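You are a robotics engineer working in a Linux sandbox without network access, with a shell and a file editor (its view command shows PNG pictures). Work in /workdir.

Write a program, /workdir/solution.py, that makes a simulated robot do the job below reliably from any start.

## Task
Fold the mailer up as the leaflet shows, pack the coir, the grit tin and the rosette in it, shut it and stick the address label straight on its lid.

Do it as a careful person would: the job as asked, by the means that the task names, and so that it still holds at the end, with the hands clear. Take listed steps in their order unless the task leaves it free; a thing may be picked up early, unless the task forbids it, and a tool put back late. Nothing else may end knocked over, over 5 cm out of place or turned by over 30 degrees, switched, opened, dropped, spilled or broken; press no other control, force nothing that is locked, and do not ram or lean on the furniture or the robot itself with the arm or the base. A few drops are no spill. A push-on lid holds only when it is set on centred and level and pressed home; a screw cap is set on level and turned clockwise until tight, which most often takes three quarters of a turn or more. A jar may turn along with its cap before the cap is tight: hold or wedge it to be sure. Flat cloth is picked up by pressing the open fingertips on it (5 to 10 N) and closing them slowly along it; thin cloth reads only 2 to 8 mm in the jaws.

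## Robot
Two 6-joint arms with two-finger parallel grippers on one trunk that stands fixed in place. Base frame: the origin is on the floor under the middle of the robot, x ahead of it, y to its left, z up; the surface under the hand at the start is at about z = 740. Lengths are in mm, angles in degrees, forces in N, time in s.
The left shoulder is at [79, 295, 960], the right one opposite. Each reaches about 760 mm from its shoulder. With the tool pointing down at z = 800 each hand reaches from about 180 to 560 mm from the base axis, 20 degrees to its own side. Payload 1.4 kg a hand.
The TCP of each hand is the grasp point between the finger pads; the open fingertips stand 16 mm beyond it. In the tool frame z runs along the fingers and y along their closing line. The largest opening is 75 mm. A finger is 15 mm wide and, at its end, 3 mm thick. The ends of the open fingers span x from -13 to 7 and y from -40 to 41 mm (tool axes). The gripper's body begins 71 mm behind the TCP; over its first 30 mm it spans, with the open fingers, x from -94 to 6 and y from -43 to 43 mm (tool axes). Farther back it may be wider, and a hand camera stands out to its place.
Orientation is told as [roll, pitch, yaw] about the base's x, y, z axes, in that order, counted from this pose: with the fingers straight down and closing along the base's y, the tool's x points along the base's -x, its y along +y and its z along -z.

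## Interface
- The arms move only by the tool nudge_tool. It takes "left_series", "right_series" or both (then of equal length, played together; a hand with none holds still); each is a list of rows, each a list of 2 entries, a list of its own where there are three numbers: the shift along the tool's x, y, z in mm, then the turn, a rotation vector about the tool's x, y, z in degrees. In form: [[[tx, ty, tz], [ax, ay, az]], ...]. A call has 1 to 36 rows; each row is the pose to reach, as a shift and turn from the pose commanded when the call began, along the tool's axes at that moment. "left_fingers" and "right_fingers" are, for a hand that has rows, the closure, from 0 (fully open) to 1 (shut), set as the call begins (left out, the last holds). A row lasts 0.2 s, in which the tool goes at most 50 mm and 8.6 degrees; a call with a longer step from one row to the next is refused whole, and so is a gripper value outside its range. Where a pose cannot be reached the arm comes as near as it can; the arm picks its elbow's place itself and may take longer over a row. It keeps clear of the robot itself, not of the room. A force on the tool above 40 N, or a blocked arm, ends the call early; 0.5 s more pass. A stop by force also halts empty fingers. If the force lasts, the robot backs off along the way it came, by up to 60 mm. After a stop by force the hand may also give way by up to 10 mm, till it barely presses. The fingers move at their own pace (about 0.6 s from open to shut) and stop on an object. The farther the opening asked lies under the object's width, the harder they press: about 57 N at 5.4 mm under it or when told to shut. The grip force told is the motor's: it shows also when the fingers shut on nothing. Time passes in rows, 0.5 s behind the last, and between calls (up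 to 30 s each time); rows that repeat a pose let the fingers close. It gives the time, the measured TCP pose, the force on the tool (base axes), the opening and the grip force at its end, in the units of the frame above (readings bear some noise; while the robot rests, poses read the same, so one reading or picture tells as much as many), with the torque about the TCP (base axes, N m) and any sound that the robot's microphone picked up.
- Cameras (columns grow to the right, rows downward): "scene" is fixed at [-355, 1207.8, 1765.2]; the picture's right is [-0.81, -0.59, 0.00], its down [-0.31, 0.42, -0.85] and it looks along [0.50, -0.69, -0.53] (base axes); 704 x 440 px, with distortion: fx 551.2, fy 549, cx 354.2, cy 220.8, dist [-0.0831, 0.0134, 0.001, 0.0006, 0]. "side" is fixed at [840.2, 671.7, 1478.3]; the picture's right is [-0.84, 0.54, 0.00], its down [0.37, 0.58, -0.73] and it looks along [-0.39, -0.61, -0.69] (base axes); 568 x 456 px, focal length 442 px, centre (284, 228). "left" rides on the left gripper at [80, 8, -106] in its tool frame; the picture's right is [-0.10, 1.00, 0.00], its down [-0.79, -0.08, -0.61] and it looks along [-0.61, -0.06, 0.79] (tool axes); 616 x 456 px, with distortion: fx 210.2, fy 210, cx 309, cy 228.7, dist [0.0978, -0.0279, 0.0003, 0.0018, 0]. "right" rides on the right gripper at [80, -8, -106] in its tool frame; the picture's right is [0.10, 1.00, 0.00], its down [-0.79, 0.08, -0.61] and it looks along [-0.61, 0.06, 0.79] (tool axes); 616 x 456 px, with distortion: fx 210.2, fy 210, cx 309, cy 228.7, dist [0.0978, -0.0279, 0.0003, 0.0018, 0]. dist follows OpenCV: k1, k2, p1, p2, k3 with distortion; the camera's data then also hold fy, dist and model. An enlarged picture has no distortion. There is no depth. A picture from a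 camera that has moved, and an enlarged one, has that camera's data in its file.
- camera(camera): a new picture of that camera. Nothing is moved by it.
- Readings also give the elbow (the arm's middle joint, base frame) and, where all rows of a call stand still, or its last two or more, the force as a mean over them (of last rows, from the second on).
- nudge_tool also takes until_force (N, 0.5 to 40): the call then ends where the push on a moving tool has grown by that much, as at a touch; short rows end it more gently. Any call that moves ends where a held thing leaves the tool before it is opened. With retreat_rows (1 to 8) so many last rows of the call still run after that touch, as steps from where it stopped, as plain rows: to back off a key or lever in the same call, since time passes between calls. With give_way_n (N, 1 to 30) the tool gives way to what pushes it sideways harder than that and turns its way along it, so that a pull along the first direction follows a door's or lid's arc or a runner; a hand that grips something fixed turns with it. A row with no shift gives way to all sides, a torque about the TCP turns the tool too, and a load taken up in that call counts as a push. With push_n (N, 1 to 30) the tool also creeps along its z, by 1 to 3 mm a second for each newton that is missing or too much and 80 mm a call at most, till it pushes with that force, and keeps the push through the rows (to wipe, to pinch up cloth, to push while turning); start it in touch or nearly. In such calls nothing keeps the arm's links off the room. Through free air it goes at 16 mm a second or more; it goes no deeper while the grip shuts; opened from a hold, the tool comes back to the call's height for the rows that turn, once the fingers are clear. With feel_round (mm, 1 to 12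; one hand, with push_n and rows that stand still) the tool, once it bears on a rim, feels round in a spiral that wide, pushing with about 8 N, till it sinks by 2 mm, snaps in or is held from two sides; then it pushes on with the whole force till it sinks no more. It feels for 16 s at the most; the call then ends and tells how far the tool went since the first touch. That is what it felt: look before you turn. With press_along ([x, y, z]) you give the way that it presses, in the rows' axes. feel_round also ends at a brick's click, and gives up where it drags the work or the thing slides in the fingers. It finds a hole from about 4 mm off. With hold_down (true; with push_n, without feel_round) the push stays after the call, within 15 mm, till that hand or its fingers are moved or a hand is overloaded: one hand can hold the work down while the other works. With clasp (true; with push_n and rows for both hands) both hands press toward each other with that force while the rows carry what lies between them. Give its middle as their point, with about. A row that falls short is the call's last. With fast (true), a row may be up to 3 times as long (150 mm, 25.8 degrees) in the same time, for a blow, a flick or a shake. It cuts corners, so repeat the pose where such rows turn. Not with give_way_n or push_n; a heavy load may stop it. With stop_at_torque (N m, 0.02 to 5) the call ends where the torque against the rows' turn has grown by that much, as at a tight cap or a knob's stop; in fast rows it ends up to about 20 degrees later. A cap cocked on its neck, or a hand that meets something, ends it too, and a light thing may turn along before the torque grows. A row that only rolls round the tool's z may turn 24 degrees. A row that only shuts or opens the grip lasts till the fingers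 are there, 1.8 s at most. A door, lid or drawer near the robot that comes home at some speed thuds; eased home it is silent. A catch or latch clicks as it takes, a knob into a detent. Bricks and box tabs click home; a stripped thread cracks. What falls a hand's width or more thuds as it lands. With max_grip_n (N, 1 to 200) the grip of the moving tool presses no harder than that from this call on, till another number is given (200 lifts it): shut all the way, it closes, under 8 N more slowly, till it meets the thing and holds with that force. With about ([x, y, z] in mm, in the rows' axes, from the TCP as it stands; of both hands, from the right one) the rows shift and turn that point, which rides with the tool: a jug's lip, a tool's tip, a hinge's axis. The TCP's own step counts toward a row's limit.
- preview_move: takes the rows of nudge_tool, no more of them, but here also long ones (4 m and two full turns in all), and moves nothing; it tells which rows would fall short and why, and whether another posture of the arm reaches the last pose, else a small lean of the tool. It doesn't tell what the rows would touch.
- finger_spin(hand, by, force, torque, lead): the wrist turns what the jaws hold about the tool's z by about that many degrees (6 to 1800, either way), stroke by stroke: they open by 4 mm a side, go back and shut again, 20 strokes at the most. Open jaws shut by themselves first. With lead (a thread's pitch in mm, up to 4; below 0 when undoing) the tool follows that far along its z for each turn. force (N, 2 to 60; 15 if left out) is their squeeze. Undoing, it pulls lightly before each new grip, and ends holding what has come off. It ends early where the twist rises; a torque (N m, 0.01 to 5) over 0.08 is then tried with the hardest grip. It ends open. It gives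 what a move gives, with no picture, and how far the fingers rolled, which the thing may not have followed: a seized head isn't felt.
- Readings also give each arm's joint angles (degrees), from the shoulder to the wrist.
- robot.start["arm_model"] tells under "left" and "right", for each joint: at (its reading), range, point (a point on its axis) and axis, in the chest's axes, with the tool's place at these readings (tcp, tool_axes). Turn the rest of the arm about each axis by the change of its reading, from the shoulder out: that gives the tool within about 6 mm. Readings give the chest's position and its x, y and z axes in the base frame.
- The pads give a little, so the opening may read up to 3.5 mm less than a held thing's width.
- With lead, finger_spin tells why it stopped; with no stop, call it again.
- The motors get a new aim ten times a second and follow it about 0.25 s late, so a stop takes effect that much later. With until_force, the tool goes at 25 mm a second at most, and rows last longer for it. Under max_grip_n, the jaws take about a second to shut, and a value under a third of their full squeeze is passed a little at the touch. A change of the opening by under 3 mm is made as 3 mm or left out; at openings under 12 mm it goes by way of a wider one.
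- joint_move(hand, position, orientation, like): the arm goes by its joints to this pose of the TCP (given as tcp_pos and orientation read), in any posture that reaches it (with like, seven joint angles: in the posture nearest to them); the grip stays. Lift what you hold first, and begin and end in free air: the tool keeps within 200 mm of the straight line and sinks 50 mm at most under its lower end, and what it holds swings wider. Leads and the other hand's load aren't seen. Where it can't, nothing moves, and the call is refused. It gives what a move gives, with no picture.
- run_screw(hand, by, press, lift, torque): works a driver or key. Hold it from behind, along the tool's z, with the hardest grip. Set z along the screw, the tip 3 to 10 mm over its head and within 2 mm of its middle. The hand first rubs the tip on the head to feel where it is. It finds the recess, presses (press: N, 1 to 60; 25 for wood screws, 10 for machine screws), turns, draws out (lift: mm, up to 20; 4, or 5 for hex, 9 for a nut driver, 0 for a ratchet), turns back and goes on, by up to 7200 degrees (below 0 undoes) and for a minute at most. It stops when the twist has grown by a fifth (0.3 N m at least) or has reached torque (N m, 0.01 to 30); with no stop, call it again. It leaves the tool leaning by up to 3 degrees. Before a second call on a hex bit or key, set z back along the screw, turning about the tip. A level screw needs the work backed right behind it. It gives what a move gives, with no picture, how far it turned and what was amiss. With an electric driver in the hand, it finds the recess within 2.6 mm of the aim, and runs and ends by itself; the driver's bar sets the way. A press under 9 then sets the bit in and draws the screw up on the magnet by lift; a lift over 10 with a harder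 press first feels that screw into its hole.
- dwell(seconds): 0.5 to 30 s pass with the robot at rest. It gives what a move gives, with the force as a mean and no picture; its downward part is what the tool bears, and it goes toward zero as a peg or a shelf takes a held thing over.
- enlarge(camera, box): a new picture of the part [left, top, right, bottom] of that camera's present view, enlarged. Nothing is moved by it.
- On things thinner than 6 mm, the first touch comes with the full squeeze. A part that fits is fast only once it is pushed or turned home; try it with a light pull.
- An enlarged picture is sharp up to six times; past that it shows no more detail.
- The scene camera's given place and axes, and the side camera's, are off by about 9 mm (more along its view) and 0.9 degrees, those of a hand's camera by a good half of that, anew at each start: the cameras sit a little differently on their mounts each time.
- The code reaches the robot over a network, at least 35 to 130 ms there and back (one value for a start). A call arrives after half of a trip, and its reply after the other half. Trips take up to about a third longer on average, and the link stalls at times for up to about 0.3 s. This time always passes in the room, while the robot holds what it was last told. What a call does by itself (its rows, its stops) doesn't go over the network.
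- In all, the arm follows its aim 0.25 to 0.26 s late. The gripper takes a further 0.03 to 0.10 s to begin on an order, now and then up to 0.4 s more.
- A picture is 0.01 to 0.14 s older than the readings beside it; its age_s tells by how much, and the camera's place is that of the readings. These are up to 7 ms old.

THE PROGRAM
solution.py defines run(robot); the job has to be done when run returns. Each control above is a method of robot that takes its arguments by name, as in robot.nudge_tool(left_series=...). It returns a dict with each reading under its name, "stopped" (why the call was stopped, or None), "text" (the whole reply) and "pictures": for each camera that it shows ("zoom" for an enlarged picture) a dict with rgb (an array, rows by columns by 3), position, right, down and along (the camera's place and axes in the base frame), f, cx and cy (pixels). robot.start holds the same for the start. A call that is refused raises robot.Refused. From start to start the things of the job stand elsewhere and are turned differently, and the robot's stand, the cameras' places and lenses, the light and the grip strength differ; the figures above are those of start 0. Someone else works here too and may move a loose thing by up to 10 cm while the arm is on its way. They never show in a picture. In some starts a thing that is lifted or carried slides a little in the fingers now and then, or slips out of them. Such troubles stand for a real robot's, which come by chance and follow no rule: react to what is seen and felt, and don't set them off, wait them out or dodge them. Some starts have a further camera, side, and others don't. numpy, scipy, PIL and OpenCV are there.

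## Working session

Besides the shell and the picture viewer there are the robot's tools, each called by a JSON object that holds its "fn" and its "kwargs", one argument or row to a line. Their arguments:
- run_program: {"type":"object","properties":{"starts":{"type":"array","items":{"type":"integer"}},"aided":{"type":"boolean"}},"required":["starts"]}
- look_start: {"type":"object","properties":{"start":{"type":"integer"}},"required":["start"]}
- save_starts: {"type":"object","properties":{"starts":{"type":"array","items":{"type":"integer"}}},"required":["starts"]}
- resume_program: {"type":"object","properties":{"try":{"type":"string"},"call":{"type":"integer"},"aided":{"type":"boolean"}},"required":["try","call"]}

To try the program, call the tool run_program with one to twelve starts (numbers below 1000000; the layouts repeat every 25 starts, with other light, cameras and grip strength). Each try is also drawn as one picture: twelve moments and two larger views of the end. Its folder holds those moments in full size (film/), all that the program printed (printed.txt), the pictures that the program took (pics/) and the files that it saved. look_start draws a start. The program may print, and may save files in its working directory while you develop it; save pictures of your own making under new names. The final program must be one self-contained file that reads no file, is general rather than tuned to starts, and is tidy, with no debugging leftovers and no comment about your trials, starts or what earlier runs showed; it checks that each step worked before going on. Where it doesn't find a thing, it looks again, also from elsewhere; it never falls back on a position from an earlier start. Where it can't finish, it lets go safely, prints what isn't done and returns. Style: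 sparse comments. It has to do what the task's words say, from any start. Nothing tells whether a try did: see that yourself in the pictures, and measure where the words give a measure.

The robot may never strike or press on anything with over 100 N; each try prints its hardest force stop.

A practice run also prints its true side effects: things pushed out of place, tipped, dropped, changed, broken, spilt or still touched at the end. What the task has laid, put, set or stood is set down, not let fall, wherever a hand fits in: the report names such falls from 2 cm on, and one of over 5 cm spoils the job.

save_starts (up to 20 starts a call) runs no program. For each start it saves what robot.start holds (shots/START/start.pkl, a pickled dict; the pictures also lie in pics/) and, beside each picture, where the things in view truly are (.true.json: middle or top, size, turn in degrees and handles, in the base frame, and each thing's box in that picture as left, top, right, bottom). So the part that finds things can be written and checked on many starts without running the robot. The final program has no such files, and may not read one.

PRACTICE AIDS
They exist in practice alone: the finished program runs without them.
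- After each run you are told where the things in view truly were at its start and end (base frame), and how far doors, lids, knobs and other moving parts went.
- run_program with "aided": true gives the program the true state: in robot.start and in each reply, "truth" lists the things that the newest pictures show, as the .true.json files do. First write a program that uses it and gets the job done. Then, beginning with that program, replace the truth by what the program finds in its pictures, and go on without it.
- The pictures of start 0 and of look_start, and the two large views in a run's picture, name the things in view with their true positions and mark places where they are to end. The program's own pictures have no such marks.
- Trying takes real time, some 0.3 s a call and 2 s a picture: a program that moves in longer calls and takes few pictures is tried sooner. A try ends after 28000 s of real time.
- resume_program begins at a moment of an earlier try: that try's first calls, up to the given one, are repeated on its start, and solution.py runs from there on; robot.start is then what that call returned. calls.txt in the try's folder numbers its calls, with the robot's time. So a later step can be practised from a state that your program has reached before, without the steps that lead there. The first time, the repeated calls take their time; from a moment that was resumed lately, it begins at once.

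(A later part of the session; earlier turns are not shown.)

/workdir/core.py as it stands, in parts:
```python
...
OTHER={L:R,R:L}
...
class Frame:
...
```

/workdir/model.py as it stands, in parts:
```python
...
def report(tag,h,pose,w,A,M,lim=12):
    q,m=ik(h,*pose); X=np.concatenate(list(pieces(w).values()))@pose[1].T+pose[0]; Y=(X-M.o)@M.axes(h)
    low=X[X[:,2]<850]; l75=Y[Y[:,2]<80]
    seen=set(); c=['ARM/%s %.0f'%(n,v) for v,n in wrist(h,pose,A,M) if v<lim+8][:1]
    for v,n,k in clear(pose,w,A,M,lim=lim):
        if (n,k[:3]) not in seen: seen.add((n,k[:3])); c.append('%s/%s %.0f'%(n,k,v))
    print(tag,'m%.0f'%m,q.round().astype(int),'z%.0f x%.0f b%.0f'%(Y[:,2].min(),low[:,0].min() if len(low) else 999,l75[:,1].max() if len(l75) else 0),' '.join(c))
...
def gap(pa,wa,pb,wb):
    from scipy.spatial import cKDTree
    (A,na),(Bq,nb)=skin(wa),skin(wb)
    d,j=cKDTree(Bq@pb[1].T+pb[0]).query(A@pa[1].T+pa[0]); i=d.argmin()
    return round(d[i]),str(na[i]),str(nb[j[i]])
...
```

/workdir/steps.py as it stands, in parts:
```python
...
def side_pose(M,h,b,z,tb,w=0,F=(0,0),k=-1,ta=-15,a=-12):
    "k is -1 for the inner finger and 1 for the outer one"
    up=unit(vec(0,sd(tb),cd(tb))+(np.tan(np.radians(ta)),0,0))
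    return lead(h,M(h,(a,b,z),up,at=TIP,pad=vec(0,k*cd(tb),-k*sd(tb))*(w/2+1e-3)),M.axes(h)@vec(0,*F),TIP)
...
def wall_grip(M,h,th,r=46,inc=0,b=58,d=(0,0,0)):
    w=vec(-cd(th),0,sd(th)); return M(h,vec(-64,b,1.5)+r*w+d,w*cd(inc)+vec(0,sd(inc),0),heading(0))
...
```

{"fn": "resume_program", "kwargs": {
  "try": "087_start15",
  "call": 156,
  "aided": true
}}

```text
start 15: the program ran to its end; ended at 334 s after 13 calls; force stops 0; side effects: parcel front is still touched; parcel left inner is still touched; picture: runs/090_start15/film.png
truly, at the start (base frame, mm): mailer middle [368.0, 19.0, 741.0], turned -91.0 degrees; coir middle [482.0, 425.0, 760.0], turned -83.0 degrees; mailer inside top [372.0, 19.0, 743.0], turned -91.0 degrees; grit tin middle [398.0, 415.0, 760.0], turned -83.0 degrees; rosette middle [315.0, 407.0, 766.0], turned -83.0 degrees; address label middle [375.0, -320.0, 815.0], turned -100.0 degrees; mailer right front ear middle [269.0, -109.0, 741.0], turned to -0.0 degrees (shut 90.0, open 0.0); mailer front wall middle [269.0, 20.0, 741.0], turned to 0.0 degrees (shut 90.0, open 0.0); mailer right outer wall middle [366.0, -119.0, 741.0], turned to 0.0 degrees (shut 90.0, open 0.0); mailer right wall top middle [365.0, -157.0, 741.0], turned to 0.0 degrees (shut 90.0, open 0.0); mailer right inner wall middle [365.0, -194.0, 741.0], turned to 0.0 degrees (shut 90.0, open 0.0); mailer left front ear middle [272.0, 149.0, 741.0], turned to -0.0 degrees (shut 90.0, open 0.0); mailer right back ear middle [463.0, -111.0, 741.0], turned to 0.0 degrees (shut 90.0, open 0.0); mailer back wall middle [466.0, 18.0, 741.0], turned to -0.0 degrees (shut 90.0, open 0.0); mailer left outer wall middle [369.0, 157.0, 741.0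], turned to 0.0 degrees (shut 90.0, open 0.0); goods board middle [398.0, 415.0, 744.0], turned -83.0 degrees
truly, at the end (base frame, mm): mailer middle [386.0, 62.0, 741.0], turned -94.0 degrees; coir middle [482.0, 425.0, 760.0], turned -83.0 degrees; mailer inside top [390.0, 62.0, 743.0], turned -94.0 degrees; grit tin middle [398.0, 415.0, 760.0], turned -83.0 degrees; rosette middle [315.0, 407.0, 766.0], turned -83.0 degrees; address label middle [375.0, -320.0, 815.0], turned -100.0 degrees; mailer left inner wall middle [391.0, 139.0, 794.0], turned to 94.2 degrees (shut 90.0, open 0.0); mailer left wall top middle [393.0, 167.0, 813.0], turned to 40.3 degrees (shut 90.0, open 0.0); mailer left outer wall middle [393.0, 167.0, 776.0], turned to 86.4 degrees (shut 90.0, open 0.0); mailer left front ear middle [358.0, 164.0, 774.0], turned to 89.4 degrees (shut 90.0, open 0.0); mailer right front ear middle [315.0, -63.0, 775.0], turned to 0.7 degrees (shut 90.0, open 0.0); mailer left back ear middle [432.0, 160.0, 778.0], turned to 88.9 degrees (shut 90.0, open 0.0); mailer front wall middle [322.0, 66.0, 776.0], turned to 90.9 degrees (shut 90.0, open 0.0); mailer right outer wall middle [377.0, -76.0, 742.0], turned to 0.7 degrees (shut 90.0, open 0.0); mailer left lid wing middle [476.0, 174.0, 872.0], turned to 4.2 degrees (shut 90.0, open 0.0); mailer back wall middle [454.0, 57.0, 776.0], turned to 82.6 degrees (shut 90.0, open 0.0)
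truly, parts that move: mailer right front ear turns from 90 (shut) to 0 (open) degrees: -0 at the start, -0 to 0.7 on the way, 0.7 at the end; mailer front wall turns from 90 (shut) to 0 (open) degrees: 0 at the start, 0 to 90.9 on the way, 90.9 at the end; mailer right outer wall turns from 90 (shut) to 0 (open) degrees: 0 at the start, 0 to 0.7 on the way, 0.7 at the end; mailer right wall top turns from 90 (shut) to 0 (open) degrees: 0 at the start, 0 to 0.2 on the way, 0.2 at the end; mailer right inner wall turns from 90 (shut) to 0 (open) degrees: 0 at the start, 0 to 0 on the way, 0 at the end; mailer left front ear turns from 90 (shut) to 0 (open) degrees: -0 at the start, -0 to 90.1 on the way, 89.4 at the end; mailer right back ear turns from 90 (shut) to 0 (open) degrees: 0 at the start, 0 to 0 on the way, 0 at the end; mailer back wall turns from 90 (shut) to 0 (open) degrees: -0 at the start, -0 to 82.6 on the way, 82.6 at the end
```

```bash
cd /workdir; ./lg
```

```text
hard l [-20. 101.  27.] F [-4.  8.  5.] w8 oF16 low=90 lwt=56 liw=124 lfe=90 lbe=90 fw=91 bw=82 u [-15  -3] M 0 0 1 r0 t0
open l [-19.  99.  27.] F [-0. -0.  1.] w15 oF16 low=90 lwt=48 liw=122 lfe=90 lbe=90 fw=91 bw=82 u [-14   0] M 0 0 1 r0 t0
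raised l [-13.  98.  48.] F [-1.  1. -6.] w15 oF15 low=90 lwt=42 liw=122 lfe=90 lbe=90 fw=91 bw=? u [-15   1] M 1 -1 2 r0 t0
hard l [-15. 101.  48.] F [ 2.  1. -1.] w8 oF16 low=90 lwt=52 liw=125 lfe=90 lbe=90 fw=91 bw=? u [-14   0] M 1 0 2 r0 t0
roll l [-13. 102.  46.] F [-2. 10. 21.] w9 oF15 low=90 lwt=58 liw=121 lfe=90 lbe=90 fw=91 bw=? u [-14  -7] M 2 -1 1 r-1 t0
roll l [-12. 103.  47.] F [-4. 12. 13.] w12 oF15 low=90 lwt=60 liw=120 lfe=90 lbe=90 fw=91 bw=? u [-15 -14] M 2 -1 1 r-1 t0
roll l [-12. 105.  47.] F [-3. 12. 11.] w15 oF16 low=90 lwt=60 liw=120 lfe=90 lbe=90 fw=91 bw=? u [-14 -22] M 2 -1 1 r-1 t0
  SHORT left  (row 2: the arm would meet the robot's body; short by 0.0 mm and 1.0 degrees)
roll l [-11. 106.  48.] F [-3. 13. 13.] w18 oF16 low=90 lwt=60 liw=120 lfe=90 lbe=90 fw=91 bw=? u [-14 -27] M 2 -1 1 r-1 t0
     ["left hand out of reach, approached as far as the arm can: row 2 (row 2: the arm would meet the robot's body; short by 0.0 mm and 1.0 degrees)"]
back l [-12. 102.  43.] F [ 1. -3. 18.] w9 oF16 low=90 lwt=56 liw=122 lfe=90 lbe=90 fw=91 bw=? u [-15   3] M 2 -1 2 r-1 t0
open l [-9. 93. 40.] F [-1. -1.  4.] w50 oF15 low=86 lwt=40 liw=94 lfe=89 lbe=89 fw=91 bw=83 u [-16   5] M 2 -1 1 r-1 t0
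169 334.3 s nudge_tool
```

View /workdir/v/blank_top.png

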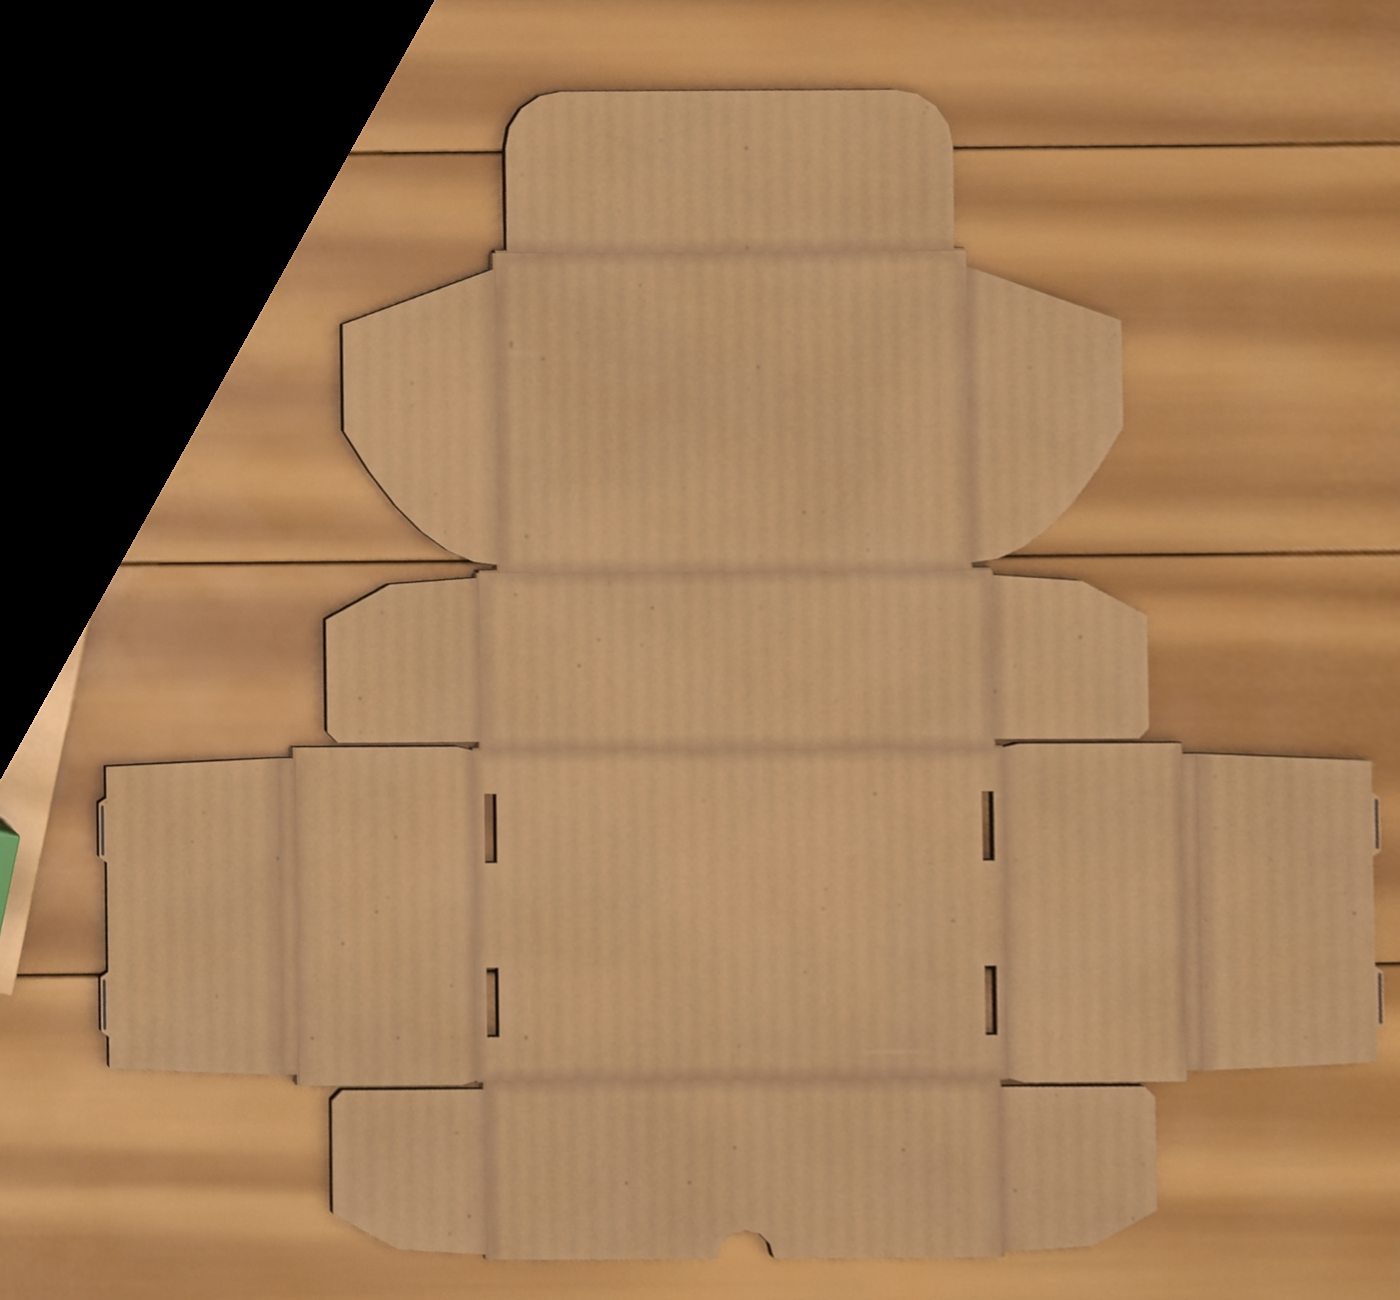

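```bash
cd /workdir; cat > t1.py <<'E'
from steps import *
from model import *
A=dict(front=90,back=82,lid=-3,be=-31,inner=13,feL=89,beL=89,outerL=90,topL=55,innerL=122)
for x,y in [(383,63),(420,30),(400,0)]:
 M=Frame(x,y,-2)
 for h in (L,R):
  H=wall_grip(M,OTHER[h],90,46,22,55)
  for a,z,ta in [(15,25,-25),(15,20,-42),(15,10,-42),(22,10,-46)]:
    P=side_pose(M,h,100,z,0,0,ta=ta,a=a)
    report('%s %d %d %d %s'%(h[0],x,z,ta,gap(P,17,H,0)),h,P,17,A,M,lim=8)
E
python3 t1.py | cut -c1-200
```

```text
l 383 25 -25 (56, 'body', 'root-') m50 [ 24  25 125   7  99  20] z22 x264 b116 innerL/tip- 2 innerL/fin- 3 topL/fin+ 4 outerL/fin+ 4 outerL/tip+ 4 topL/tip+ 5 wingL/root- 5 lid/root- 5 innerL/root- 6 
l 383 20 -42 (55, 'body', 'root-') m32 [ 28  22 143 -24 107  20] z16 x228 b142 innerL/body -1 topL/body -0 innerL/tip- 1 innerL/fin- 2 outerL/body 3 innerL/root- 4 topL/fin+ 4 topL/root+ 4 outerL/fin+
l 383 10 -42 (59, 'neck', 'root+') m32 [ 28  25 143 -27 107  20] z6 x228 b142 topL/body -8 innerL/body -8 outerL/body -5 feL/body -2 innerL/tip- 1 innerL/fin- 2 base/tip- 3 innerL/root- 3 topL/root+ 4
l 383 10 -46 (59, 'neck', 'root+') m30 [ 28  26 145 -34 109  19] z6 x231 b142 topL/body -11 innerL/body -10 outerL/body -8 feL/body -5 innerL/tip- 1 innerL/fin- 2 base/tip- 3 innerL/root- 3 topL/root+
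r 383 25 -25 (56, 'body', 'root+') m68 [ 41  36 106  20 107  41] z22 x257 b116 wingR/root+ 5 lid/root+ 5
r 383 20 -42 (55, 'body', 'root+') m54 [ 47  33 121  -4 120  41] z16 x221 b142 
r 383 10 -42 (59, 'neck', 'root-') m54 [ 47  34 121  -6 120  41] z6 x221 b142 outerR/tip- 3 base/tip+ 3
r 383 10 -46 (59, 'neck', 'root-') m52 [ 48  35 123 -12 123  39] z6 x224 b142 outerR/tip- 2 base/tip+ 3
l 420 25 -25 (56, 'body', 'root-') m63 [ 26  33 112  12 100  22] z22 x301 b116 innerL/tip- 2 innerL/fin- 3 topL/fin+ 4 outerL/fin+ 4 outerL/tip+ 4 topL/tip+ 5 wingL/root- 5 lid/root- 5 innerL/root- 6 
l 420 20 -42 (55, 'body', 'root-') m44 [ 30  29 131 -18 108  22] z16 x265 b142 innerL/body -1 topL/body -0 innerL/tip- 1 innerL/fin- 2 outerL/body 3 innerL/root- 4 topL/fin+ 4 topL/root+ 4 outerL/fin+
l 420 10 -42 (59, 'neck', 'root+') m44 [ 30  31 131 -20 108  22] z6 x265 b142 topL/body -8 innerL/body -8 outerL/body -5 feL/body -2 innerL/tip- 1 innerL/fin- 2 base/tip- 3 innerL/root- 3 topL/root+ 4
l 420 10 -46 (59, 'neck', 'root+') m42 [ 30  32 133 -27 110  21] z6 x268 b142 topL/body -11 innerL/body -10 outerL/body -8 feL/body -5 innerL/tip- 1 innerL/fin- 2 base/tip- 3 innerL/root- 3 topL/root+
r 420 25 -25 (56, 'body', 'root+') m69 [ 35  37 104  19 105  34] z22 x294 b116 wingR/root+ 5 lid/root+ 5
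r 420 20 -42 (55, 'body', 'root+') m54 [ 39  33 121  -8 116  33] z16 x258 b142 
r 420 10 -42 (59, 'neck', 'root-') m54 [ 39  35 121 -10 116  33] z6 x258 b142 outerR/tip- 3 base/tip+ 3
r 420 10 -46 (59, 'neck', 'root-') m52 [ 40  36 123 -17 119  32] z6 x261 b142 outerR/tip- 2 base/tip+ 3
l 400 25 -25 (56, 'body', 'root-') m62 [ 32  32 113  13 102  27] z22 x281 b116 innerL/tip- 2 innerL/fin- 3 topL/fin+ 4 outerL/fin+ 4 outerL/tip+ 4 topL/tip+ 5 wingL/root- 5 lid/root- 5 innerL/root- 6 
l 400 20 -42 (55, 'body', 'root-') m45 [ 36  29 130 -16 112  27] z16 x245 b142 innerL/body -1 topL/body -0 innerL/tip- 1 innerL/fin- 2 outerL/body 3 innerL/root- 4 topL/fin+ 4 topL/root+ 4 outerL/fin+
l 400 10 -42 (59, 'neck', 'root+') m44 [ 36  31 131 -18 112  27] z6 x245 b142 topL/body -8 innerL/body -8 outerL/body -5 feL/body -2 innerL/tip- 1 innerL/fin- 2 base/tip- 3 innerL/root- 3 topL/fin+ 4 
l 400 10 -46 (59, 'neck', 'root+') m42 [ 37  32 133 -25 114  26] z6 x248 b142 topL/body -11 innerL/body -10 outerL/body -8 feL/body -5 innerL/tip- 1 innerL/fin- 2 base/tip- 3 innerL/root- 3 topL/fin+ 
r 400 25 -25 (56, 'body', 'root+') m61 [ 32  32 114  14 104  32] z22 x274 b116 wingR/root+ 5 lid/root+ 5
r 400 20 -42 (55, 'body', 'root+') m45 [ 38  28 130 -13 115  32] z16 x238 b142 
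r 400 10 -42 (59, 'neck', 'root-') m44 [ 38  30 131 -16 115  32] z6 x238 b142 outerR/tip- 3 base/tip+ 3
r 400 10 -46 (59, 'neck', 'root-') m42 [ 38  31 133 -22 118  30] z6 x241 b142 outerR/tip- 2 base/tip+ 3
```

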